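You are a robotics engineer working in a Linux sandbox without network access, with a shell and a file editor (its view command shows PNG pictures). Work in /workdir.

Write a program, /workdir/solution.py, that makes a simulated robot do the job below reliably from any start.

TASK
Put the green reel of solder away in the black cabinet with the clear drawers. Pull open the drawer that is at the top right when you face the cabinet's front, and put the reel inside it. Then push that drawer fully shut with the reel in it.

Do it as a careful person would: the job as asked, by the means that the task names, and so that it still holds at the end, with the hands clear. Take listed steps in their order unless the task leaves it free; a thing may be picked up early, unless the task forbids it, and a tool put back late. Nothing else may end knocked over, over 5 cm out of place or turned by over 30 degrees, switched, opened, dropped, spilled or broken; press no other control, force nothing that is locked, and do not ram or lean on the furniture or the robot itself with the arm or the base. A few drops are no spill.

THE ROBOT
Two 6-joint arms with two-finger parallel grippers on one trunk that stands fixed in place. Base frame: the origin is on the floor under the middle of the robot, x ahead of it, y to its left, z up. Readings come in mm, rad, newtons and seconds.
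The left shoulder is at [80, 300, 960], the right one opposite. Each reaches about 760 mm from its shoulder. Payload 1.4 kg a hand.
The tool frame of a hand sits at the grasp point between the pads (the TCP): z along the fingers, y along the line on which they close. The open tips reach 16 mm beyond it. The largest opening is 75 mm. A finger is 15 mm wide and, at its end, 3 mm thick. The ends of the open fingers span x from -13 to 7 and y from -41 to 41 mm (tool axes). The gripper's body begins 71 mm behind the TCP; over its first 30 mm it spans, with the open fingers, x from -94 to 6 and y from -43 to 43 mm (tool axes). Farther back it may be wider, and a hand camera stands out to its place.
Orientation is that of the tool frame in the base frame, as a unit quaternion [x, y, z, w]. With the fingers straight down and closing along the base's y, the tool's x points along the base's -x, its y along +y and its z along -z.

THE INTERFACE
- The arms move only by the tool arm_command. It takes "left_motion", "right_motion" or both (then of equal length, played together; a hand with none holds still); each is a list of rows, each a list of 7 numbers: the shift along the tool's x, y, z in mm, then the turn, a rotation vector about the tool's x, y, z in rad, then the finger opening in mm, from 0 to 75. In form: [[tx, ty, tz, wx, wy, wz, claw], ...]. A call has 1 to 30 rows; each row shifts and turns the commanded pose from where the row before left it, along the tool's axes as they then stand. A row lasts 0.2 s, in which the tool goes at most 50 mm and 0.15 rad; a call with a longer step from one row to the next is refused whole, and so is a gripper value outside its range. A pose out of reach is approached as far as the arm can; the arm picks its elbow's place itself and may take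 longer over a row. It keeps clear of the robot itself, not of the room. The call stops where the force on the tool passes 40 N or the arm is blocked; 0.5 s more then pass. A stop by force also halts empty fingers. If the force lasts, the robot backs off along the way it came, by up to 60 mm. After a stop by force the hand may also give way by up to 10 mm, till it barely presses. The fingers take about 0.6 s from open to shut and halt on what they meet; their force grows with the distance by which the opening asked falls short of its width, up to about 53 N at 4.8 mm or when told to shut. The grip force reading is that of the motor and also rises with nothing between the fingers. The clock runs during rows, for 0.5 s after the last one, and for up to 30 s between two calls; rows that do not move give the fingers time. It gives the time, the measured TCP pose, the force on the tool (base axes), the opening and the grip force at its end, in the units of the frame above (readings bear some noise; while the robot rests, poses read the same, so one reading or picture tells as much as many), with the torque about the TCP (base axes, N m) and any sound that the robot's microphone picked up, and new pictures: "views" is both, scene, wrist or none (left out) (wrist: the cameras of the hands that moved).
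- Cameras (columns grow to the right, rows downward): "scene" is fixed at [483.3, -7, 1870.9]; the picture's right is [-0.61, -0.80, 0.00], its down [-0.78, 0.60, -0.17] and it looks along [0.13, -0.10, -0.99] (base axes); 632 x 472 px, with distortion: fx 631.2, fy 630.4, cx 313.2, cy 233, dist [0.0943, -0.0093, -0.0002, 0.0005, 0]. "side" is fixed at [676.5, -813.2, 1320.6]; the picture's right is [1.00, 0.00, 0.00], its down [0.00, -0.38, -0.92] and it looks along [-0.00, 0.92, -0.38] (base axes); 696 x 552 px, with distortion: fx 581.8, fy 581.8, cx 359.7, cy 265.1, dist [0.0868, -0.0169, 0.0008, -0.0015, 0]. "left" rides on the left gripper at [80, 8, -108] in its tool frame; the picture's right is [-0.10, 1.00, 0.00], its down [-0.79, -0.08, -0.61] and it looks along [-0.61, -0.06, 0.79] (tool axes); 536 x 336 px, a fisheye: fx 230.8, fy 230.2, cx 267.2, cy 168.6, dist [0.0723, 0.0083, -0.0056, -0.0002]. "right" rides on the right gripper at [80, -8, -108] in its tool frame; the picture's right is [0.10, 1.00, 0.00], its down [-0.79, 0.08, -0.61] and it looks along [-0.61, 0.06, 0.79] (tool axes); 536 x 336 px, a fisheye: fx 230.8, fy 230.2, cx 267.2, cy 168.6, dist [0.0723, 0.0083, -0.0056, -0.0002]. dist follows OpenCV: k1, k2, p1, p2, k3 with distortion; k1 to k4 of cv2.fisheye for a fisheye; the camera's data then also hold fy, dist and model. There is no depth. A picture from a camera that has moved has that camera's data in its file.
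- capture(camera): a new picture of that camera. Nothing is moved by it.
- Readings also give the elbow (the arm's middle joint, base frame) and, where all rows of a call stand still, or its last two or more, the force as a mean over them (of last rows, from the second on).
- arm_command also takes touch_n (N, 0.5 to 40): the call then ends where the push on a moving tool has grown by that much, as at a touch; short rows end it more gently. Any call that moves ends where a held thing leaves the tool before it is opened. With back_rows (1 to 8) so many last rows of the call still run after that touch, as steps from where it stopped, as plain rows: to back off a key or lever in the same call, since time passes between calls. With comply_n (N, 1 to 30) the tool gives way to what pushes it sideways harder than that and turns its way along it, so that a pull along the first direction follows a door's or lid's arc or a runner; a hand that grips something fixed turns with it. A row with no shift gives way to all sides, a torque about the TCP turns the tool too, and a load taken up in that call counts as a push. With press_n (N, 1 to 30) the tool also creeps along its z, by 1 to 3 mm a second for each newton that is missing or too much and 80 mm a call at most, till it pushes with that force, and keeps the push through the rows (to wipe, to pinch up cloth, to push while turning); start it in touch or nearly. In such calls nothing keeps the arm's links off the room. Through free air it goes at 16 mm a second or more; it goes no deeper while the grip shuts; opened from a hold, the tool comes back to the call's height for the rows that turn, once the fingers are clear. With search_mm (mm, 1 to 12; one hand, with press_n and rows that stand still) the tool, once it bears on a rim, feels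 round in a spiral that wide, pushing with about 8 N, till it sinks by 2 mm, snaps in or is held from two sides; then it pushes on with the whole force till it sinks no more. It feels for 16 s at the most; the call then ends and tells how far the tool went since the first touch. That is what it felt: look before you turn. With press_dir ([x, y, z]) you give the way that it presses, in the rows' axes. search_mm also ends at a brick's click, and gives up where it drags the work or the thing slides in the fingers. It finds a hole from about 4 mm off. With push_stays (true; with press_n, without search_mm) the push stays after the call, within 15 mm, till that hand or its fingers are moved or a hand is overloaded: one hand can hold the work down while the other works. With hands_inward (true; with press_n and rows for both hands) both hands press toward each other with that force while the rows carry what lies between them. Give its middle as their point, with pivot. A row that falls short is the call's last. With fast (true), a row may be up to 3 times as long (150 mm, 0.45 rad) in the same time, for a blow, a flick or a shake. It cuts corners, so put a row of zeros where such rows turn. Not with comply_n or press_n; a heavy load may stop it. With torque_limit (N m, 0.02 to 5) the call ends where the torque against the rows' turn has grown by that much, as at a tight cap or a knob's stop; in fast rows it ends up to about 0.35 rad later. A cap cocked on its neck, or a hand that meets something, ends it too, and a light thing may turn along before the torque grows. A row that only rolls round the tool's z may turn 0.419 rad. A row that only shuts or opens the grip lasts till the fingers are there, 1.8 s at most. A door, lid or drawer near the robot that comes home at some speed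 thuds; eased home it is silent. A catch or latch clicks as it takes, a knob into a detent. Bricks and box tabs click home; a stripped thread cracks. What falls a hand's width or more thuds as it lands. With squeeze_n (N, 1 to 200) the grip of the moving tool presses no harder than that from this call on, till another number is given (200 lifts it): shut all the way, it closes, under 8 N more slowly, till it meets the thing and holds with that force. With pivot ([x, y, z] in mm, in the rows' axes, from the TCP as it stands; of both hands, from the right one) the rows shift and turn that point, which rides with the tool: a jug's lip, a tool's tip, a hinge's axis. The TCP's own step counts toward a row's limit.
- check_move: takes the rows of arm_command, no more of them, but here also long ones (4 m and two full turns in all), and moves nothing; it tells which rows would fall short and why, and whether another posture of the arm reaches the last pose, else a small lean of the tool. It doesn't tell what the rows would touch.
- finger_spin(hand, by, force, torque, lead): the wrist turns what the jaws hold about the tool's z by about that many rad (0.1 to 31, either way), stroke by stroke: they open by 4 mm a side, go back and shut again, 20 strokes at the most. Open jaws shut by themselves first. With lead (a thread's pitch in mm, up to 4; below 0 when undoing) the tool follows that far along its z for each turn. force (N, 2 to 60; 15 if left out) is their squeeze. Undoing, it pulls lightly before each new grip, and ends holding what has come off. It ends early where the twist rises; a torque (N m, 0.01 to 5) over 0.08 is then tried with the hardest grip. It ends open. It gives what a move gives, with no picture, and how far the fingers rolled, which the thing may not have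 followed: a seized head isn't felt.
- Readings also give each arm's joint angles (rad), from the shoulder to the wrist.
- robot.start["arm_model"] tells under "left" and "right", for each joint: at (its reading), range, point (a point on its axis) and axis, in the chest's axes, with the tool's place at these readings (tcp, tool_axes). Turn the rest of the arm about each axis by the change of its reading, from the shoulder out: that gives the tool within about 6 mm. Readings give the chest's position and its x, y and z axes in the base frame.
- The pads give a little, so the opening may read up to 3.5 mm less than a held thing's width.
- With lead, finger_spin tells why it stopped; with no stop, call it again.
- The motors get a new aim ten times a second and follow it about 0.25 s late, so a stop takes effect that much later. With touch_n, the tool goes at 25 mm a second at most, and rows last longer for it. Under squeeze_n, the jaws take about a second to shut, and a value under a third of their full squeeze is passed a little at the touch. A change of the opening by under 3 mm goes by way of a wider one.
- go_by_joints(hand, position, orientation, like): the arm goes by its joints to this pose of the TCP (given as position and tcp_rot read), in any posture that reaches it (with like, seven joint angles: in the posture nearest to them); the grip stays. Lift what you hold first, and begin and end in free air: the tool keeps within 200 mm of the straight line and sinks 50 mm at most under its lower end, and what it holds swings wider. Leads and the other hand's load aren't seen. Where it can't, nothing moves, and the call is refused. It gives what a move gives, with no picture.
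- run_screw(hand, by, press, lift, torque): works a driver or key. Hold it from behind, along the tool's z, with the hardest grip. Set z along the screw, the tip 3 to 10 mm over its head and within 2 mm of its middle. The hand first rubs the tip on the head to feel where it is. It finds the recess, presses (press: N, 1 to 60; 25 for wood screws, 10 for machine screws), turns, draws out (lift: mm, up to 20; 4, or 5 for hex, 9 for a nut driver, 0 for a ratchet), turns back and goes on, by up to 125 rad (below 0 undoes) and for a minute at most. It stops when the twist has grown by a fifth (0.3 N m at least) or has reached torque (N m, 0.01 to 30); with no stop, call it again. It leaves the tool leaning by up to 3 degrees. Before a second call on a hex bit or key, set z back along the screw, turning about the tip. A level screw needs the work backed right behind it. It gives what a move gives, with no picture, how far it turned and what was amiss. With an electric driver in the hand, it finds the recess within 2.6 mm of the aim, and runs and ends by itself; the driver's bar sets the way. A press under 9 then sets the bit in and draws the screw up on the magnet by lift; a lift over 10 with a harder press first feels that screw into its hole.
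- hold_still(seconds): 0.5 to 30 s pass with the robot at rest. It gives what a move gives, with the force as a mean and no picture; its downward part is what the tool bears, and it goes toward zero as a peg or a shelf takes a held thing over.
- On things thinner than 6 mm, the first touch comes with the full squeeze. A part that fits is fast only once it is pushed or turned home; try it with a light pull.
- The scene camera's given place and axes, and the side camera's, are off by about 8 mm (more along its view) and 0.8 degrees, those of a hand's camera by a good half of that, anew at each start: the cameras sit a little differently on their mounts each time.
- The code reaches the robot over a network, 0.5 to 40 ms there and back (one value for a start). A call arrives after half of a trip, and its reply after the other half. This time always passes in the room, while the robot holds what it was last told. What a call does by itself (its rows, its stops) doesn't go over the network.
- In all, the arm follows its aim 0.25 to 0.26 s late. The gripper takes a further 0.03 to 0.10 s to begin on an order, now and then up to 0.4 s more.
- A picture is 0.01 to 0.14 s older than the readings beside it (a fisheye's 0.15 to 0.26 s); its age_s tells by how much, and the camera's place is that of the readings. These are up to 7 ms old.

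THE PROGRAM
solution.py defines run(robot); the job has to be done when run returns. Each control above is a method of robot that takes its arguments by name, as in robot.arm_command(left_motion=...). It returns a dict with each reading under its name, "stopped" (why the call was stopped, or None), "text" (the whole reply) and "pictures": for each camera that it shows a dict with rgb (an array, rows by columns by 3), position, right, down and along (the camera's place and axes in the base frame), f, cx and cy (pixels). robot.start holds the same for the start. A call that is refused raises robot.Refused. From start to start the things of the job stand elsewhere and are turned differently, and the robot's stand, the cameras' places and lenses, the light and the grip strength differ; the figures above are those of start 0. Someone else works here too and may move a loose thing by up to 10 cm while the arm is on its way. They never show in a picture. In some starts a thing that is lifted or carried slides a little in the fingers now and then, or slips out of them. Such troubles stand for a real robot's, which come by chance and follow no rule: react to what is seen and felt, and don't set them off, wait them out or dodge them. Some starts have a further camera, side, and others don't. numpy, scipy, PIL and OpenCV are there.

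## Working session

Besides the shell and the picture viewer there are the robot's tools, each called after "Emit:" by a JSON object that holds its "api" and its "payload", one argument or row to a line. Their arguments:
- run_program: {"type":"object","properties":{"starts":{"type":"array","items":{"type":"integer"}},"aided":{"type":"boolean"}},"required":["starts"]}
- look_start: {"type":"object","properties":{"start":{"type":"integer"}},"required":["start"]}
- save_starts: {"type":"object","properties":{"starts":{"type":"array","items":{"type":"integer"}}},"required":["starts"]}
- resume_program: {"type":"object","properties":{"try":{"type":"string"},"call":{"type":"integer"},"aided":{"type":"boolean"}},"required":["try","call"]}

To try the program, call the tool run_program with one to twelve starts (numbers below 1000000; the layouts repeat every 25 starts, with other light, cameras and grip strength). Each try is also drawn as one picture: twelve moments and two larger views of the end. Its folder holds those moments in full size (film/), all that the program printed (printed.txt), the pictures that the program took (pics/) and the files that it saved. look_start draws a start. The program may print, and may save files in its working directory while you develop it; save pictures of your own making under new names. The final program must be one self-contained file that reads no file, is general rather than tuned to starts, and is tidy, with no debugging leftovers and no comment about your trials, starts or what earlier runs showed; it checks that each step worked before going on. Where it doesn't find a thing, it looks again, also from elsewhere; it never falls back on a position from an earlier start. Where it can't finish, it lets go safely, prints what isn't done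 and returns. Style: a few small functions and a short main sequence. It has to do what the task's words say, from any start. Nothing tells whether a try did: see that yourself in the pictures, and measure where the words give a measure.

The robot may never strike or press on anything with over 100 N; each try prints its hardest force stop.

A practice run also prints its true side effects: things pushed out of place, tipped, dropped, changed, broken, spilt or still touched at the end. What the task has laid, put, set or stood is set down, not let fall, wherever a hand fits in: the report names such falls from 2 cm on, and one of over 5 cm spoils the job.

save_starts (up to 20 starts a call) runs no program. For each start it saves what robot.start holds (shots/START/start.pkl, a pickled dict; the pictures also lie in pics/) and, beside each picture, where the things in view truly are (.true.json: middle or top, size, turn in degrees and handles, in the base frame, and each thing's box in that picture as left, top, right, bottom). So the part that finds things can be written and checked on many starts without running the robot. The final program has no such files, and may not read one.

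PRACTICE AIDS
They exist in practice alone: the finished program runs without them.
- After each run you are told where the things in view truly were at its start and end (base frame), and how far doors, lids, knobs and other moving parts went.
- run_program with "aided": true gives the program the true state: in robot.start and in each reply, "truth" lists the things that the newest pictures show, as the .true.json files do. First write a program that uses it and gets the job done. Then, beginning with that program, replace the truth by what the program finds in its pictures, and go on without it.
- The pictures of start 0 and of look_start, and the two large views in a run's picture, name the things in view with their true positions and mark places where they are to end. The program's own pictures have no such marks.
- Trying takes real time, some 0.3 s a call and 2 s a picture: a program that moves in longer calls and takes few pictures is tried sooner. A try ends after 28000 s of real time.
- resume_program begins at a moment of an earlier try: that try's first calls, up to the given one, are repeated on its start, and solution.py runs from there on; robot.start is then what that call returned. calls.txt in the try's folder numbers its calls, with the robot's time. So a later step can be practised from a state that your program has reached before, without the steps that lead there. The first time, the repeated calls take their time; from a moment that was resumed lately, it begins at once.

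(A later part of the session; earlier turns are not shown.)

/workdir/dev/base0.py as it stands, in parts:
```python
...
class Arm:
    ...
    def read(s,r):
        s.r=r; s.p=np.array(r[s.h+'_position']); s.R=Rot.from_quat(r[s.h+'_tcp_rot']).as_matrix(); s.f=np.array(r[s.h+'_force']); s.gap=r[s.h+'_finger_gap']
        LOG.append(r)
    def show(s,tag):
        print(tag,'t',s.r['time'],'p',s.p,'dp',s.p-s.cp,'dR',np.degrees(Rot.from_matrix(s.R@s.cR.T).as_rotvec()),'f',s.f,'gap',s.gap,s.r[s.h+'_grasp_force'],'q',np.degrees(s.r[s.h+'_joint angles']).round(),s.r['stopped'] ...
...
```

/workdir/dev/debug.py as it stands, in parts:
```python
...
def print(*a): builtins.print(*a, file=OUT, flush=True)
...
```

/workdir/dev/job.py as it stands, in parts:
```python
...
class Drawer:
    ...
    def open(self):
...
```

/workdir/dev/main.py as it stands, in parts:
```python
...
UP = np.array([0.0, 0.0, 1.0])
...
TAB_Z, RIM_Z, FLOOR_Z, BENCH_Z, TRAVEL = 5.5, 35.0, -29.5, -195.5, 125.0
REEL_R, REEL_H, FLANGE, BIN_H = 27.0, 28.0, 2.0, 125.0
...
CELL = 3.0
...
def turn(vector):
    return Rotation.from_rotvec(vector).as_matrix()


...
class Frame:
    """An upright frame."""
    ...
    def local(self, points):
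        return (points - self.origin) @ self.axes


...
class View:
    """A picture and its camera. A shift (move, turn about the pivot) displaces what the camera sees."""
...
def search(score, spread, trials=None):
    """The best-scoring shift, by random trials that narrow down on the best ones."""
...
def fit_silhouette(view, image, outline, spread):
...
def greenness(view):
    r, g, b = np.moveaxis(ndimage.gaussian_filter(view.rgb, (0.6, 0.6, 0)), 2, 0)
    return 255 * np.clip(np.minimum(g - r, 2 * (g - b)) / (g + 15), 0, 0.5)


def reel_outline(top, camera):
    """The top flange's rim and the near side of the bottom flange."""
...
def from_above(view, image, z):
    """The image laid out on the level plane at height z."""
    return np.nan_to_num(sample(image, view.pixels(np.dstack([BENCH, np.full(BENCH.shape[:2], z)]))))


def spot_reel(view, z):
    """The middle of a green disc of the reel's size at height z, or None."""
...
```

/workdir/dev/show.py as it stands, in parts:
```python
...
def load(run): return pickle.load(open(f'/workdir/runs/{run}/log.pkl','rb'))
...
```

View /workdir/pics/z.png

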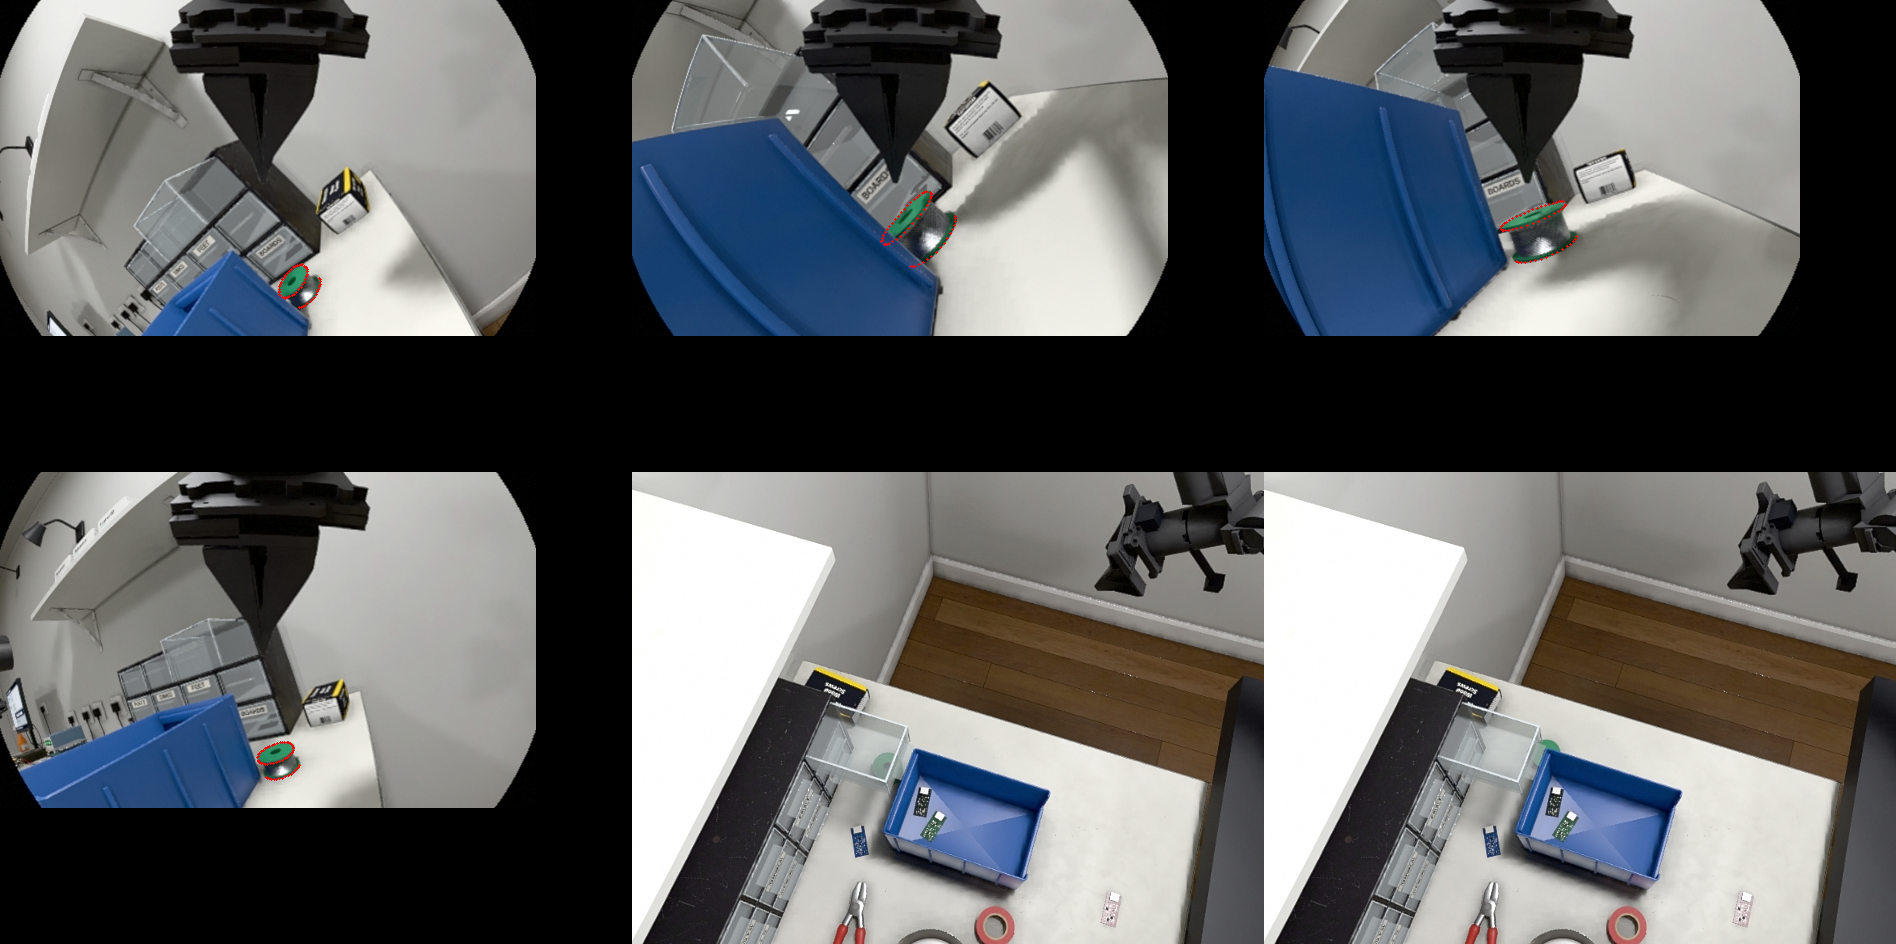

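```bash
cd /workdir; cat > dev/a27.py <<'E'
import sys,glob,re
__name__='x'
exec(open('/workdir/dev/show.py').read()); exec(open('/workdir/dev/job.py').read())
np.set_printoptions(precision=1, suppress=True, linewidth=220)
def truth(r, name): return next((t for t in r.get('truth', []) if t['name'] == name), None)
def match(view,z):
    r = np.hypot(*np.mgrid[-48:49:CELL, -48:49:CELL]); disc, ring = (r > 12) & (r < 26), (r > 38) & (r < 48)
    return cv2.filter2D(from_above(view, greenness(view), z), -1, disc / disc.sum() - 3 * ring / ring.sum()).max()
for d in sorted(sum((glob.glob('runs/'+a) for a in sys.argv[1:]),[])):
    log=pickle.load(open(f'{d}/log.pkl','rb'))
    m=re.search(r'CABINET \[(.*?)\] (\S+)',open(f'{d}/out.txt').read()); cab=Frame(np.array(m[1].split(),float),float(m[2]))
    t = truth(log[0], 'top right small parts cabinet drawer'); yaw = np.degrees(np.arctan2(-t['axis'][1], -t['axis'][0])); tc=Frame(np.array(t['handles'][0]) + turn(np.radians(yaw) * UP) @ [10, 0, -5.5],yaw)
    seen=set()
    for i,r in enumerate(log[1:],1):
        if 'scene' not in (r.get('pictures') or {}): continue
        e=truth(log[i-1],'solder reel'); o=truth(log[i-1],'top right small parts cabinet drawer')['now']>50
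        if not e or e['centre'][2]>800 or not o or tuple(e['centre']) in seen: continue
        seen.add(tuple(e['centre'])); v=View(r['pictures']['scene']); z=cab.origin[2] + BENCH_Z + REEL_H; top=spot_reel(v,z); tr=tc.local(np.array(e['centre']))[:2]
        if top is None: print(d,i,tr,'none',match(v,z)); continue
        v.pivot=top; sh,share=fit_silhouette(v,greenness(v),reel_outline(top,v.p),np.array([12,12,1,1e-3,1e-3,1e-3]))
        print(d[5:],i,tr,round(match(v,z)),round(match(v,cab.origin[2] + FLOOR_Z + REEL_H)),'spot',cab.local(top)[:2]-tr,'fit',cab.local(top+sh[:3])[:2]-tr,round(share,2))
E
python3 dev/a27.py '025_*' '024_*' '023_start10'
```

```text
023_start10 29 [ -98.4 -108.2] 123 98 spot [-2.2  2.1] fit [0.  3.9] 0.73
023_start10 41 [-71.5 -53. ] 121 98 spot [-3.2  1.9] fit [0.3 4.6] 0.77
023_start10 56 [-79.3 -86.3] 124 100 spot [-2.   3.4] fit [-0.2  3.3] 0.77
024_start0 28 [ -98. -124.] 117 91 spot [5.4 1.2] fit [4.8 1.1] 0.64
024_start1 28 [-103. -107.] 120 95 spot [1.8 4.9] fit [3.2 4.6] 0.7
024_start13 26 [-118. -108.] 120 92 spot [0.2 0.7] fit [1.5 2. ] 0.84
024_start13 38 [-46. -52.] 91 67 spot [-0.7 -3. ] fit [1.5 1.7] 0.66
024_start17 29 [-113.2 -110.3] 122 94 spot [-0.1  1.1] fit [0.8 1.5] 0.7
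024_start18 27 [-105. -100.] 96 68 spot [0.8 0.3] fit [3.4 4.3] 0.43
runs/024_start18 37 [-49. -53.] none 21.989288
024_start19 29 [ -98.4 -115.3] 125 100 spot [-0.1  4.2] fit [1.  4.4] 0.79
024_start21 27 [-104. -109.] 110 82 spot [1.4 1.6] fit [3.1 3. ] 0.72
024_start21 42 [-131. -131.] 102 75 spot [4.2 2.8] fit [3.7 3.8] 0.77
024_start21 57 [-140. -133.] 100 74 spot [4.1 1.9] fit [3.7 3.2] 0.77
024_start24 26 [-100. -114.] 89 70 spot [0.7 4. ] fit [2.2 5.8] 0.67
runs/024_start24 38 [-80. -34.] none 18.283716
runs/025_start24 26 [-80. -34.] none 18.20049
runs/025_start24 44 [-116.  -73.] none 31.335508
runs/025_start24 129 [-116.  -72.] none 31.307083
```

```bash
cd /workdir && cat dev/mk.sh && wc dev/main.py dev/job.py dev/debug.py && cat dev/main.py
```

```text
# mk.sh [run call]: build the development solution, optionally replaying the log of a run up to a call
cd /workdir; cat dev/main.py dev/job.py dev/debug.py > solution.py
[ -n "$1" ] && python3 - "$@" >> solution.py <<'P'
import sys,pickle,zlib,base64
A=pickle.load(open(f'/workdir/runs/{sys.argv[1]}/log.pkl','rb')); L=A[:int(sys.argv[2])+1]; L[-1]=A[int(sys.argv[-1])]
L[0]=dict(L[0],pictures={'right':L[0]['pictures']['right']})
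print('import zlib, base64\nREPLAY += pickle.loads(zlib.decompress(base64.b64decode(%r)))' % base64.b64encode(zlib.compress(pickle.dumps(L))))
P
python3 -c "import ast;ast.parse(open('solution.py').read())"; ls -la solution.py
  438  2513 19684 dev/main.py
  290  1517 12362 dev/job.py
   86   568  4874 dev/debug.py
  814  4598 36920 total
"""Put the green reel of solder into the cabinet's top right drawer and shut that drawer.

The right arm does the job. Its readings are only roughly true, so it works in the frame of the
cabinet and corrects its pose from its own camera before every fine move. Lengths are in mm.
"""
import cv2
import numpy as np
from scipy import ndimage
from scipy.optimize import least_squares
from scipy.spatial.transform import Rotation

UP = np.array([0.0, 0.0, 1.0])
RANDOM = np.random.default_rng(0)

# The cabinet's frame lies in the middle of the top right drawer's front: x inward, y left, z up.
COLUMNS, ROWS, PITCH_Y, PITCH_Z = 4, 3, 102.0, 77.5
FRONT_W, FRONT_H, BARS_X = 95.0, 70.0, 2.0
MIDDLE = np.array([0, (COLUMNS - 1) * PITCH_Y, (1 - ROWS) * PITCH_Z]) / 2
TAB_Z, RIM_Z, FLOOR_Z, BENCH_Z, TRAVEL = 5.5, 35.0, -29.5, -195.5, 125.0
REEL_R, REEL_H, FLANGE, BIN_H = 27.0, 28.0, 2.0, 125.0
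SAFE_Z = 110.0
PARKING = np.array([430.0, -400.0, 1045.0])

# The robot: its six moving joints, their dead band, and its hand in tool axes.
JOINTS = [0, 1, 3, 4, 5, 6]
PLAY = np.radians([0.1, 0.75, 0.45, 0.45, 0.2, 0.1])
LEAST_ELBOW, STEADY_ELBOW = np.radians([28, 39])
TIP = 16.0
GRIP_POINT = np.array([0.0, 0.0, 6.0])
FINGER_EDGES = [([8.45, 6.2, -14.2], [8.67, 18.45, -44.3], 1, 10),
                ([-2.5, -1.17, 12.1], [-36.3, 0.56, -25.0], -1, 10),
                ([8.23, 1.55, 12.1], [8.21, 4.54, -3.9], 1, 5)]
FINGER = [(8, 2, 16), (8, 6, -14), (8, 19, -48), (-45, 19, -50), (-94, 12, -55), (-30, 4, -18), (-5, 2, 16)]
BODY = [(93, 21, -121), (93, 21, -95), (45, 15, -108), (6, 43, -100), (6, 43, -71), (-94, 43, -71), (-94, 43, -100),
        (-130, 35, -135), (-130, 35, -200), (-5, 40, -200), (6, 43, -100)]

CELL = 3.0
BENCH = np.moveaxis(np.mgrid[200:1000:CELL, -600:600:CELL], 0, 2)


class Unfinished(Exception):
    """The job cannot be carried on."""


# Geometry

def turn(vector):
    return Rotation.from_rotvec(vector).as_matrix()


def turn_between(a, b):
    return Rotation.from_matrix(b @ a.T).as_rotvec()


def tool_axes(heading, tilt, roll=0.0):
    """Fingers tilted from straight down toward a heading, then rolled about their length (degrees)."""
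    lean = Rotation.from_euler("ZY", [heading, -tilt], degrees=True).as_matrix()
    return lean @ np.diag([-1.0, 1.0, -1.0]) @ turn(np.radians(roll) * UP)


class Frame:
    """An upright frame."""

    def __init__(self, origin, yaw):
        self.origin, self.yaw, self.axes = origin, yaw, turn(np.radians(yaw) * UP)

    def at(self, *point):
        return self.origin + self.axes @ point

    def local(self, points):
        return (points - self.origin) @ self.axes


def hand_points(opening):
    """Points along the edges of the hand and its camera, in tool axes."""
    lines = np.add(FINGER, [0, opening / 2, 0]), np.array(BODY)
    half = np.vstack([np.linspace(line[:-1], line[1:], 4).reshape(-1, 3) for line in lines])
    return np.r_[half, half * [1, -1, 1]]


def clearance(points, boxes):
    """The least distance of points from boxes, each given as a frame and its half sizes."""
    gaps = [np.abs(frame.local(points)) - half for frame, half in boxes]
    return min((np.linalg.norm(np.maximum(gap, 0), axis=-1) + np.minimum(gap.max(-1), 0)).min() for gap in gaps)


# Fitting outlines to pictures

class View:
    """A picture and its camera. A shift (move, turn about the pivot) displaces what the camera sees."""

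    def __init__(self, picture):
        self.lens = picture
        self.rgb = picture["rgb"].astype(np.float32)
        self.grey = ndimage.gaussian_filter(self.rgb.mean(2), 0.6)
        self.log = np.log(self.grey + 8)
        self.p = self.pivot = np.array(picture["position"], float)
        self.R = np.array([picture["right"], picture["down"], picture["along"]], float).T

    def pixels(self, points, shift=np.zeros(6)):
        c = ((points - self.pivot) @ turn(-shift[..., 3:]) + shift[..., None, :3] + self.pivot - self.p) @ self.R
        lens, k = self.lens, self.lens["dist"]
        r = np.hypot(c[..., 0], c[..., 1]) + 1e-9
        if lens["model"] == "fisheye":
            a, terms = np.arctan2(r, c[..., 2]), [k[3], k[2], k[1], k[0], 1]
        else:
            a, terms = r / np.maximum(c[..., 2], 0.3 * r), [k[4], k[1], k[0], 1]
        scale = a * np.polyval(terms, a * a) / r
        return c[..., :2] * scale[..., None] * [lens["f"], lens["fy"]] + [lens["cx"], lens["cy"]]

    def corrected(self, p, R, shift):
        """Where a pose that rides with the camera truly is, if things appear displaced by this shift."""
        back = turn(-shift[3:])
        return self.pivot + back @ (p - self.pivot - shift[:3]), back @ R


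def sample(image, pixels):
    return ndimage.map_coordinates(image, [pixels[..., 1], pixels[..., 0]], order=1, cval=np.nan)


def search(score, spread, trials=None):
    """The best-scoring shift, by random trials that narrow down on the best ones."""
    trials = RANDOM.normal(size=(5000, 6)) * spread if trials is None else trials
    for narrowing in 0.6 ** np.arange(1, 9):
        best = trials[np.argsort(-score(trials))[:40]]
        trials = np.r_[best, np.repeat(best, 12, 0) + RANDOM.normal(size=(480, 6)) * spread * narrowing]
    return best[0]


def edge_normals(view, outline, shift=np.zeros(6)):
    """An outline is points, directions along it, and directions toward its light side."""
    points, along, light = outline
    at = view.pixels(points, shift)
    tangent = view.pixels(points + along, shift) - at
    normal = np.c_[tangent[:, 1], -tangent[:, 0]] / np.linalg.norm(tangent, axis=1)[:, None]
    return at, normal * np.sign(((view.pixels(points + light, shift) - at) * normal).sum(1))[:, None]


def fit_edges(view, image, outline, shift, spread):
    """Refine a shift on the image's edges; also gives the share of the outline that is confirmed."""
    for reach in (4, 3, 2):
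        at, normal = edge_normals(view, outline, shift)
        steps = np.arange(-reach, reach + 0.1, 0.2)
        line, half = at[:, None] + steps[:, None] * normal[:, None], 0.75 * normal[:, None]
        rise = np.nan_to_num(sample(image, line + half) - sample(image, line - half))
        peak = rise.argmax(1)
        seen = (rise.max(1) > 12) & (peak > 0) & (peak < len(steps) - 1)
        found = at + steps[peak][:, None] * normal

        def misses(trial):
            return ((view.pixels(outline[0], trial) - found) * normal).sum(1)[seen]

        shift = least_squares(lambda s: np.r_[misses(s) / 0.6, s / spread], shift, loss="soft_l1", x_scale=spread).x
    return shift, (np.abs(misses(shift)) < 1).sum() / len(seen)


def fit_silhouette(view, image, outline, spread):
    _, normal = edge_normals(view, outline)
    soft = np.log(ndimage.gaussian_filter(image, 0.7) + 8)

    def score(shifts):
        at = view.pixels(outline[0], shifts)
        return np.nansum(np.clip(sample(soft, at + 2 * normal) - sample(soft, at - 2 * normal), -0.1, 1.0), -1)

    return fit_edges(view, image, outline, search(score, spread), spread)


def finger_outline(gap):
    rows = [np.array([point + [0, gap / 2, 0], np.subtract(b, a) / 30, [0, outward, 0]]) * [1, side, 1]
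            for side in (1, -1) for a, b, outward, count in FINGER_EDGES for point in np.linspace(a, b, count)]
    return np.swapaxes(rows, 0, 1)


# Seeing the cabinet

def fronts_outline(cabinet):
    """The edges between the drawer fronts and the black bars."""
    rows = []
    for column, row in np.ndindex(COLUMNS, ROWS):
        middle = np.array([BARS_X, column * PITCH_Y, -row * PITCH_Z])
        for side in (1, -1):
            for t in np.linspace(-0.4, 0.4, 7):
                rows.append([middle + [0, side * FRONT_W / 2, t * FRONT_H], [0, 0, 1], [0, -side, 0]])
                rows.append([middle + [0, t * FRONT_W, side * FRONT_H / 2], [0, 1, 0], [0, 0, -side]])
    outline = np.swapaxes(rows, 0, 1) @ cabinet.axes.T
    outline[0] += cabinet.origin
    return outline


def bars_score(view, outline, rough=False):
    """Scores shifts by how much darker the picture is on the bars than on the fronts beside them."""
    every, width, blur, inside = (5, 5, 2.5, 30) if rough else (3, 3, 1, 12)
    points, _, light = outline[:, ::every]
    dark = ndimage.gaussian_filter(ndimage.minimum_filter(view.log, width), blur)

    def score(shifts):
        front, bar = (sample(dark, view.pixels(points + way * light, shifts)) for way in (inside, -3.5))
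        return np.nansum(np.clip(front - bar, -0.5, 0.5), -1)

    return score


def fit_fronts(view, cabinet, spread):
    """The likeliest shift of the fronts in the view, or None. A fit that is off by a whole drawer is left out."""
    outline = fronts_outline(cabinet)
    score = bars_score(view, outline)
    fits = [fit_edges(view, view.grey, outline, search(score, spread), spread) for _ in range(6)]
    shift, share = max(fits, key=lambda fit: fit[1] - 0.01 * np.sum((fit[0] / spread) ** 2))
    return shift if share > 0.2 and np.linalg.norm(shift / spread) < 4 else None


def spot_cabinet(view):
    """The cabinet's frame, sought all over the bench, or None; and the shift by which it seems to lean."""
    outline, view.pivot = fronts_outline(Frame(view.p - MIDDLE, 0)), view.p
    rough, fine = bars_score(view, outline, rough=True), bars_score(view, outline)
    spread, fits = np.array([25, 25, 25, 0.04, 0.04, 0.15]), []
    for _ in range(6):
        trials = RANDOM.uniform([550, -450, 780, -0.08, -0.08, -1.3], [1000, 450, 940, 0.08, 0.08, 1.3], (15000, 6))
        shift = search(rough, spread, trials - np.r_[view.p, 0, 0, 0])
        shift = search(fine, spread / 3, shift + RANDOM.normal(size=(2000, 6)) * spread / 3)
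        fits.append(fit_edges(view, view.grey, outline, shift, np.repeat([1000, 1], 3)))
    shift, share = max(fits, key=lambda fit: fine(fit[0]))
    upright = Frame(view.p, Rotation.from_rotvec(shift[3:]).as_euler("zyx", degrees=True)[0])
    cabinet = Frame(upright.at(*(shift[:3] @ turn(shift[3:]) - MIDDLE)), upright.yaw)
    return cabinet if share > 0.5 else None, np.r_[0, 0, 0, turn_between(upright.axes, turn(shift[3:]))]


# Seeing the reel and the bin beside it

def greenness(view):
    r, g, b = np.moveaxis(ndimage.gaussian_filter(view.rgb, (0.6, 0.6, 0)), 2, 0)
    return 255 * np.clip(np.minimum(g - r, 2 * (g - b)) / (g + 15), 0, 0.5)


def reel_outline(top, camera):
    """The top flange's rim and the near side of the bottom flange."""
    angles = np.linspace(0, 2 * np.pi, 40, endpoint=False)
    out = np.c_[np.cos(angles), np.sin(angles), 0 * angles]
    facing = out[:, :2] @ (camera - top)[:2] / np.hypot(*(camera - top)[:2])
    drop = np.r_[FLANGE * (facing > 0), np.full((facing > 0.3).sum(), REEL_H)]
    out = np.r_[out, out[facing > 0.3]]
    return np.array([top + REEL_R * out - drop[:, None] * UP, np.cross(UP, out), -out])


def from_above(view, image, z):
    """The image laid out on the level plane at height z."""
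    return np.nan_to_num(sample(image, view.pixels(np.dstack([BENCH, np.full(BENCH.shape[:2], z)]))))


def spot_reel(view, z):
    """The middle of a green disc of the reel's size at height z, or None."""
    r = np.hypot(*np.mgrid[-48:49:CELL, -48:49:CELL])
    disc, ring = (r > 12) & (r < 26), (r > 38) & (r < 48)
    match = cv2.filter2D(from_above(view, greenness(view), z), -1, disc / disc.sum() - 3 * ring / ring.sum())
    best = np.unravel_index(match.argmax(), match.shape)
    return np.r_[BENCH[best], z] if match[best] > 60 else None


def spot_bin(view, z):
    """A list with the box round the blue bin that stands at height z, if there is one."""
    r, g, b = np.moveaxis(ndimage.gaussian_filter(view.rgb / np.percentile(view.rgb, 75, (0, 1)), (1, 1, 0)), 2, 0)
    blue = ndimage.binary_fill_holes((b - np.maximum(r, g) > 0.07 * (b + 0.1)) & (b > 0.25)).astype(float)
    covered = np.minimum(from_above(view, blue, z), from_above(view, blue, z + BIN_H)) > 0.5
    parts, count = ndimage.label(ndimage.binary_opening(covered, iterations=6))
    if not count:
        return []
    middle, size, yaw = cv2.minAreaRect(BENCH[parts == np.bincount(parts[parts > 0]).argmax()].astype(np.float32))
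    return [(Frame(np.r_[middle, z], yaw), np.r_[np.divide(size, 2) + CELL, BIN_H])]


# The right arm

class Arm:
    """p and R are the best guess of the tool's true pose: its reading plus the error last seen."""

    def __init__(self, robot):
        self.robot = robot
        model, chest = robot.start["arm_model"]["right"], np.array(robot.start["chest position"])
        self.home, self.points, self.axes, limits = (np.array(model[key])[JOINTS]
                                                     for key in ("at", "point", "axis", "range"))
        self.points += chest
        self.tool = model["tcp"] + chest, Rotation.from_matrix(np.transpose(model["tool_axes"])).as_matrix()
        self.limits = limits.T + [[0.05], [-0.05]]
        self.limits[0, 2] = LEAST_ELBOW
        self.error = np.zeros(3), np.eye(3)
        self.take(robot.start)
        self.command, self.way, self.opening = self.joints, np.zeros(6), 75
        self.mount = self.find_mount(View(robot.start["pictures"]["right"]))

    def take(self, reply):
        self.joints = np.array(reply["right_joint angles"])[JOINTS]
        self.read = np.array(reply["right_position"]), Rotation.from_quat(reply["right_tcp_rot"]).as_matrix()
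        self.gap = reply["right_finger_gap"]

    @property
    def p(self):
        return self.read[0] + self.error[0]

    @property
    def R(self):
        return self.error[1] @ self.read[1]

    @property
    def holding(self):
        return self.opening == 0 and self.gap > 40

    def bearing(self, p):
        return np.degrees(np.arctan2(*(p - self.points[0])[1::-1]))

    def find_mount(self, view):
        """The camera's true pose in tool axes, from how it sees the fingers."""
        view.p, view.R = (view.p - self.p) @ self.R, self.R.T @ view.R
        view.pivot = view.p
        shift, share = fit_silhouette(view, view.grey, finger_outline(self.gap), np.repeat([4, 0.004], 3))
        return view.corrected(view.p, view.R, shift * (share > 0.5))

    def forward(self, joints):
        p, R = self.tool
        for point, spin in zip(self.points[::-1], turn(self.axes * (joints - self.home)[:, None])[::-1]):
            p, R = point + spin @ (p - point), spin @ R
        return p, R

    def inverse(self, p, R, near):
        """Joint angles for a true pose. Where the arm is too short, the hand's tilt gives way."""
        p, R = p - self.error[0], self.error[1].T @ R

        def misses(joints):
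            at, axes = self.forward(joints)
            return np.r_[at - p, turn_between(R, axes) @ R * [300, 10, 300]]

        return least_squares(misses, np.clip(near, *self.limits), bounds=self.limits, xtol=1e-5).x

    def elbow(self, p, R):
        """The elbow's bend in a pose; 0 if the joints do not reach it."""
        joints = self.inverse(p, R, self.joints)
        return joints[2] if np.all((joints > self.limits[0] + 0.02) & (joints < self.limits[1] - 0.02)) else 0

    def steadied(self, p, R):
        """R, tilted up as far as it takes to keep the elbow well bent: stretched out, the arm sways."""
        while self.elbow(p, R) < STEADY_ELBOW and R[2, 2] < -0.2:
            R = turn(0.03 * np.cross(R[:, 2], UP)) @ R
        return R

    def send(self, rows, **options):
        """Play rows of shifts and turns; False if the arm did not get through them."""
        rows = [[*map(float, row), float(self.opening)] for row in rows]
        for first in range(0, len(rows), 30):
            try:
                reply = self.robot.arm_command(right_motion=rows[first:first + 30], **options)
            except self.robot.Refused:
                break
            self.take(reply)
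            if reply["stopped"] or "out of reach" in reply["text"]:
                break
        else:
            return True
        self.command, self.way = self.joints, np.zeros(6)
        return False

    def rows_to(self, command):
        poses = [self.forward(joints) for joints in (self.command, command)]
        count = 1 + int(max(np.linalg.norm(poses[1][0] - poses[0][0]) / 45,
                            np.linalg.norm(turn_between(poses[0][1], poses[1][1])) / 0.13))
        poses = [self.forward(joints) for joints in np.linspace(self.command, command, count + 1)]
        self.command = command
        return [np.r_[(p1 - p0) @ R0, turn_between(R0, R1) @ R0] for (p0, R0), (p1, R1) in zip(poses, poses[1:])]

    def move(self, p, R, **options):
        """Ease along a straight line; a joint that turns back is slowly taken across its dead band."""
        spin = turn_between(self.R, R)
        t = np.linspace(0, 1, min(27, 5 + int(1.1 * np.sqrt(np.linalg.norm(np.r_[p - self.p, 200 * spin])))))
        parts, path = t ** 3 * (10 - 15 * t + 6 * t * t), [self.joints]
        for part in parts:
            path.append(self.inverse(self.p + part * (p - self.p), turn(part * spin) @ self.R, path[-1]))
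        steps, rows = np.diff(path[1:], axis=0), []
        rates = steps / np.diff(parts)[:, None]
        for step, rate in zip(np.r_[np.zeros((3, 6)), steps], np.r_[rates[[0, 0, 0]], rates]):
            way = np.clip(self.way + np.clip(rate / np.radians(0.4), -0.4, 0.4), -1, 1)
            rows += self.rows_to(self.command + step + PLAY * (way - self.way))
            self.way = way
        return self.send(rows, **options)

    def go(self, p, R, within=25):
        """Move through free air, again while the tool is not that near; False if it was stopped on the way."""
        for _ in range(3):
            if not self.move(p, R):
                return False
            self.command = self.joints + PLAY * self.way
            if np.linalg.norm(p - self.p) < within:
                break
        return True

    def travel(self, p, R):
        return self.go(p, self.steadied(p, R))

    def feel(self, way, R, most, give, **options):
        """Creep on until the tool falls behind by that much, then ease off; False if nothing holds it back."""
        start, gone, asked = self.p, 0, 0
        while gone < most and asked - gone < give and self.move(start + (gone + 6) * way, R, **options):
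            gone, asked = (self.p - start) @ way, asked + 6
        self.way = np.zeros(6)
        self.send(self.rows_to(self.joints))
        return gone < most

    def grip(self, opening, **options):
        self.opening = opening
        self.send([np.zeros(6)] * 5, **options)

    def scene(self):
        return View(self.robot.capture(camera="scene")["pictures"]["scene"])

    def view(self):
        view = View(self.robot.capture(camera="right")["pictures"]["right"])
        view.p, view.R, view.pivot = self.p + self.R @ self.mount[0], self.R @ self.mount[1], self.p
        return view

    def correct(self, view, shift):
        p, R = view.corrected(self.p, self.R, shift)
        self.error = p - self.read[0], R @ self.read[1].T

    def locate(self, cabinet):
        """Correct the pose from the drawer fronts; False if they are not seen."""
        view = self.view()
        shift = fit_fronts(view, cabinet, np.repeat([15, 0.04], 3))
        if shift is not None:
            self.correct(view, shift)
        return shift is not None

    def sight_reel(self, top, doubt):
        """Correct the pose from the reel; False if the reel is not where it was."""
        view = self.view()
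        shift, share = fit_silhouette(view, greenness(view), reel_outline(top, view.p), np.repeat([doubt, 0.01], 3))
        there = share > 0.5 and np.linalg.norm(shift[:2]) < 2.5 * doubt
        if there:
            self.correct(view, shift)
        return there
```

```bash
cd /workdir && cat dev/job.py
```

```text
# The drawer

def park(arm):
    """Take the hand out of the fixed camera's way, and give that camera's view."""
    arm.opening = 70
    arm.travel(PARKING, tool_axes(0, 50))
    return arm.scene()


def find_cabinet(arm, scene):
    """Spot the cabinet with the hand's camera; the fixed camera then gives its place and turn more exactly."""
    for y, heading in ((0, 0), (-150, -20), (100, 25), (-50, -30)):
        arm.travel(np.array([470, y, 1040]), tool_axes(heading, 50))
        view = arm.view()
        cabinet, lean = spot_cabinet(view)
        if cabinet:
            break
    else:
        raise Unfinished("the cabinet was not found")
    arm.correct(view, lean)
    scene.pivot = cabinet.origin
    shift = fit_fronts(scene, cabinet, np.array([20, 20, 20, 0.015, 0.015, 0.05]))
    if shift is None:
        return cabinet
    arm.correct(scene, shift * [-1, -1, -1, 0, 0, -1])
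    return Frame(cabinet.origin + shift[:3], cabinet.yaw + np.degrees(shift[5]))


class Drawer:
    """The top right drawer. The hand faces it to pull and push, and reaches in from the front or the side."""

    def __init__(self, arm, cabinet, scene):
        self.arm, self.cabinet, self.inward, self.scene_when_shut = arm, cabinet, cabinet.axes[:, 0], scene
        askew = arm.bearing(cabinet.origin) - cabinet.yaw
        x, y, heading, roll = (-70, 0, 3, -90) if askew < 40 else (-62, 5, 85, 90)
        self.facing = tool_axes(cabinet.yaw + np.clip(1.25 * askew, -30, 30), 90, roll)
        self.middle, self.reaching = cabinet.at(x, y, 0), tool_axes(cabinet.yaw + heading, 50)
        self.reaching_error = self.facing_error = self.line_up((x - 75, y, 80), self.reaching)
        self.shut_at = cabinet.at(-TIP, 0, TAB_Z)

    def line_up(self, spot, R):
        """Correct the pose at a spot before the cabinet, or else a little way off; gives the readings' error."""
        for aside in ([0, 0, 0], [-25, 0, 20], [-50, 25, 40], [-60, -25, 20]):
            if self.arm.travel(self.cabinet.at(*np.add(spot, aside)), R) and self.arm.locate(self.cabinet):
                return self.arm.error
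        raise Unfinished("the hand could not be lined up with the drawer")

    def face(self, x, z, within=25):
        self.arm.error = self.facing_error
        return self.arm.go(self.cabinet.at(x, 0, z), self.facing, within)

    def touch(self):
        return self.arm.feel(self.inward, self.facing, 40, give=6, touch_n=25)

    def pull(self):
        """Touch the front, pinch the tab and draw it out; True if the tab was held up to the drawer's stop."""
        arm = self.arm
        arm.opening, opened = 44, False
        self.face(-70, TAB_Z)
        if self.face(-TIP - 14, TAB_Z, within=5) and self.touch():
            self.shut_at = arm.p
            arm.grip(0, squeeze_n=200)
            if 1.5 < arm.gap < 8 and arm.move(self.shut_at - (TRAVEL - 10) * self.inward, self.facing):
                arm.feel(-self.inward, self.facing, 40, give=7)
            opened = 1.5 < arm.gap < 8 and abs((self.shut_at - arm.p) @ self.inward - TRAVEL) < 15
        self.withdraw()
        return opened

    def push(self):
        """Push the front, a fingertip on either side of the tab; True if it stops where it was when shut."""
        arm = self.arm
        arm.opening = 44
        self.face(-TRAVEL - 65, SAFE_Z)
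        self.face(-TRAVEL - 65, TAB_Z)
        self.face(-TRAVEL - 45, TAB_Z, within=5)
        arm.move(self.shut_at - 12 * self.inward, self.facing)
        shut = self.touch() and (self.shut_at - arm.p) @ self.inward < 4
        self.withdraw()
        return shut

    def withdraw(self):
        """Back away with the fingers wide open, so that they do not drag the tab along."""
        self.arm.grip(75)
        self.face(-TRAVEL - 65, TAB_Z)
        self.face(-TRAVEL - 65, SAFE_Z)

    def open(self):
        for _ in range(3):
            self.arm.opening = 75
            self.face(-TRAVEL - 40, SAFE_Z)
            self.facing_error = self.line_up((-130, 0, 25), self.facing)
            if self.pull():
                return
            self.push()
        raise Unfinished("the drawer did not open")

    def shut(self):
        """Shut the drawer, take the hand away and give the fixed camera's view of the outcome."""
        for _ in range(3):
            pushed, scene = self.push(), park(self.arm)
            if pushed and not self.sticks_out(scene):
                return scene
        raise Unfinished("the drawer did not shut")

    def lay_in(self):
        """Lower the held reel as far as the hand fits in, and let go only once it is inside."""
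        arm = self.arm
        arm.error = self.reaching_error
        for aside in ([0, 0, 0], [0, -10, 0], [0, 10, 0], [12, 0, 0]):
            middle = self.middle + self.cabinet.axes @ aside
            R = arm.steadied(middle - self.reaching @ GRIP_POINT + 25 * UP, self.reaching)
            at = middle - R @ GRIP_POINT
            inside = (arm.travel(at + SAFE_Z * UP, R) and arm.holding and arm.move(at + 50 * UP, R) and arm.holding
                      and arm.feel(-UP, R, 65, give=15) and arm.holding
                      and self.cabinet.local(arm.p + arm.R @ GRIP_POINT)[2] < RIM_Z + 7)
            if inside or not arm.holding:
                arm.grip(59)
            arm.travel(np.r_[arm.p[:2], at[2] + SAFE_Z], R)
            if not arm.holding:
                break
        return inside

    def sticks_out(self, scene):
        """A drawer that is not shut lights up the strip before the black cabinet."""
        strip = np.mgrid[-40:6, -50:51, RIM_Z:RIM_Z + 1].reshape(3, -1).T @ self.cabinet.axes.T + self.cabinet.origin
        change = scene.log - self.scene_when_shut.log
        return np.percentile(sample(change, scene.pixels(strip)), 95) - np.median(change) > 0.15

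    def shows_reel(self, scene):
        top = spot_reel(scene, self.cabinet.origin[2] + FLOOR_Z + REEL_H)
        return top is not None and np.abs(self.cabinet.local(top) + [TRAVEL / 2, 0, 0]).max() < 45


# The reel

def reel_on_bench(view, cabinet):
    return spot_reel(view, cabinet.origin[2] + BENCH_Z + REEL_H)


def seek_reel(arm, cabinet, scene):
    """The middle of the reel's top, from the fixed camera or else from the hand's at several places; or None."""
    top = reel_on_bench(scene, cabinet)
    for x, y in ((-100, -120), (-100, 20), (-260, 20), (-260, -140)):
        if top is None:
            over = cabinet.at(x, y, SAFE_Z)
            heading = arm.bearing(over)
            arm.travel(Frame(over, heading).at(-150, 0, 0), tool_axes(heading, 25))
            top = reel_on_bench(arm.view(), cabinet)
    return top


def obstacles(scene, cabinet):
    """Boxes round the cabinet, the open drawer and the bin."""
    return [(Frame(cabinet.at(80, 153, -76), cabinet.yaw), [100, 207, 120]),
            (Frame(cabinet.at(-72, 0, 0), cabinet.yaw), [78, 53, 40])] + spot_bin(scene, cabinet.origin[2] + BENCH_Z)


class Reach:
    """A pose of the hand at the top of a reel on the bench, and the slanting way by which it gets there."""

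    def __init__(self, arm, top, boxes, lean, tilt, roll, back):
        heading = arm.bearing(top) + lean
        self.arm, self.top, self.boxes, self.R = arm, top, boxes, tool_axes(heading, tilt, roll)
        self.at, self.way = top - UP - self.R @ self.POINT, Frame(np.zeros(3), heading).at(-back, 0, 135)
        room, elbow = self.room(self.way), arm.elbow(self.at, self.R)
        self.possible = room > self.LEAST_ROOM and elbow > STEADY_ELBOW - 0.05
        self.merit = min(room, 30) + 40 * min(elbow, 0.9) - 0.12 * abs(lean) - 0.3 * tilt - back / 40

    @classmethod
    def best(cls, arm, top, boxes):
        """The pose with the most room and the steadiest arm, or None."""
        reaches = [cls(arm, top, boxes, lean, *pose) for lean in range(-40, 51, 5) for pose in cls.POSES]
        return max((reach for reach in reaches if reach.possible), key=lambda reach: reach.merit, default=None)

    def room(self, way):
        path = self.at + np.r_[np.linspace(0 * way, way, 10), np.linspace(way, way + 140 * UP, 6)]
        return clearance(path[:, None] + hand_points(self.OPENING) @ self.R.T, self.boxes)

    def approach(self):
        return self.arm.travel(self.at + self.way + 140 * UP, self.R) and self.arm.travel(self.at + self.way, self.R)

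    def close_in(self):
        """Look at the reel at every stage of the way; False if it is no longer there."""
        arm = self.arm
        arm.opening = self.OPENING
        return self.approach() and arm.sight_reel(self.top, 13) and all(
            arm.go(self.at + part * self.way, self.R, within) and arm.sight_reel(self.top, 5)
            for part, within in self.STAGES)

    def leave(self, way):
        for spot in (self.at + way, self.at + way + 140 * UP):
            if not self.arm.travel(spot, self.R):
                self.arm.travel(spot, self.R)


class Grasp(Reach):
    """A hold on the reel's top flange."""
    OPENING, POINT, LEAST_ROOM = 70, GRIP_POINT, 0
    POSES = (42, 0, 70), (42, 0, 140), (47, 0, 110), (52, 0, 140)
    STAGES = (0.5, 12), (0.18, 9), (0, 7)

    def pick(self):
        """Grip the reel and lift it as straight as there is room for; True if it is in the hand."""
        arm = self.arm
        if self.close_in():
            if np.linalg.norm(self.at - arm.p) > 7:
                arm.move(self.at, self.R)
            arm.grip(0, squeeze_n=25)
        if arm.holding:
            self.leave(max((self.way * [k, k, 1] for k in (0, 0.25, 0.5, 1)), key=lambda way: min(self.room(way), 20)))
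        else:
            arm.grip(self.OPENING)
            self.leave(self.way)
        return arm.holding

    def set_down(self):
        self.approach()
        self.arm.go(self.at + 0.15 * self.way, self.R)
        self.arm.feel(-UP, self.R, 50, give=10)
        self.arm.grip(self.OPENING)
        self.leave(self.way)


class Rake(Reach):
    """Shut fingertips on the reel's top: they get in where there is no room or reach for a grasp."""
    OPENING, POINT, LEAST_ROOM = 0, np.array([5, 0, TIP]), -30
    POSES = (52, 0, 140), (56, -30, 140), (63, -60, 140), (56, 30, 140), (63, 60, 140)
    STAGES = (0.5, 12), (0.22, 9)

    def draw_toward(self, place):
        """Press lightly on the reel and slide it out along the way the hand came."""
        out = self.way * [1, 1, 0] / np.hypot(*self.way[:2])
        if self.close_in() and self.arm.go(self.at + 6 * UP, self.R, within=7):
            self.at = self.at + out * np.clip((place - self.top) @ out, 30, 90)
            self.arm.move(self.at, self.R, press_n=6, press_dir=list(-UP @ self.R))
            self.arm.go(self.at + 30 * UP, self.R)
        self.leave(self.way * [0.5, 0.5, 1])


def stow_reel(arm, drawer, place):
    """Put the reel into the open drawer; False if it cannot be found or got at."""
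    cabinet, lifted, laid = drawer.cabinet, False, False
    for _ in range(10):
        arm.error = drawer.reaching_error
        scene = park(arm)
        if lifted and drawer.shows_reel(scene) or laid and reel_on_bench(scene, cabinet) is None:
            return True
        top, boxes, lifted, laid = seek_reel(arm, cabinet, scene), obstacles(scene, cabinet), False, False
        if top is None:
            break
        if grasp := Grasp.best(arm, top, boxes):
            lifted = grasp.pick()
            laid = lifted and drawer.lay_in()
            if arm.holding:
                grasp.set_down()
        elif rake := Rake.best(arm, top, boxes):
            rake.draw_toward(place)
        else:
            break
    return False


# The job

def put_reel_away(arm):
    scene = park(arm)
    cabinet = find_cabinet(arm, scene)
    place = seek_reel(arm, cabinet, scene)
    if place is None:
        raise Unfinished("the reel was not found")
    drawer = Drawer(arm, cabinet, scene)
    for _ in range(2):
        drawer.open()
        stowed = stow_reel(arm, drawer, place)
        scene = drawer.shut()
        if stowed and reel_on_bench(scene, cabinet) is None:
            return
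    raise Unfinished("the reel could not be put into the drawer")


def run(robot):
    arm = Arm(robot)
    try:
        put_reel_away(arm)
        print("Done: the reel is in the top right drawer, and the drawer is shut.")
    except Unfinished as reason:
        park(arm)
        print(f"Not done: {reason}.")
```

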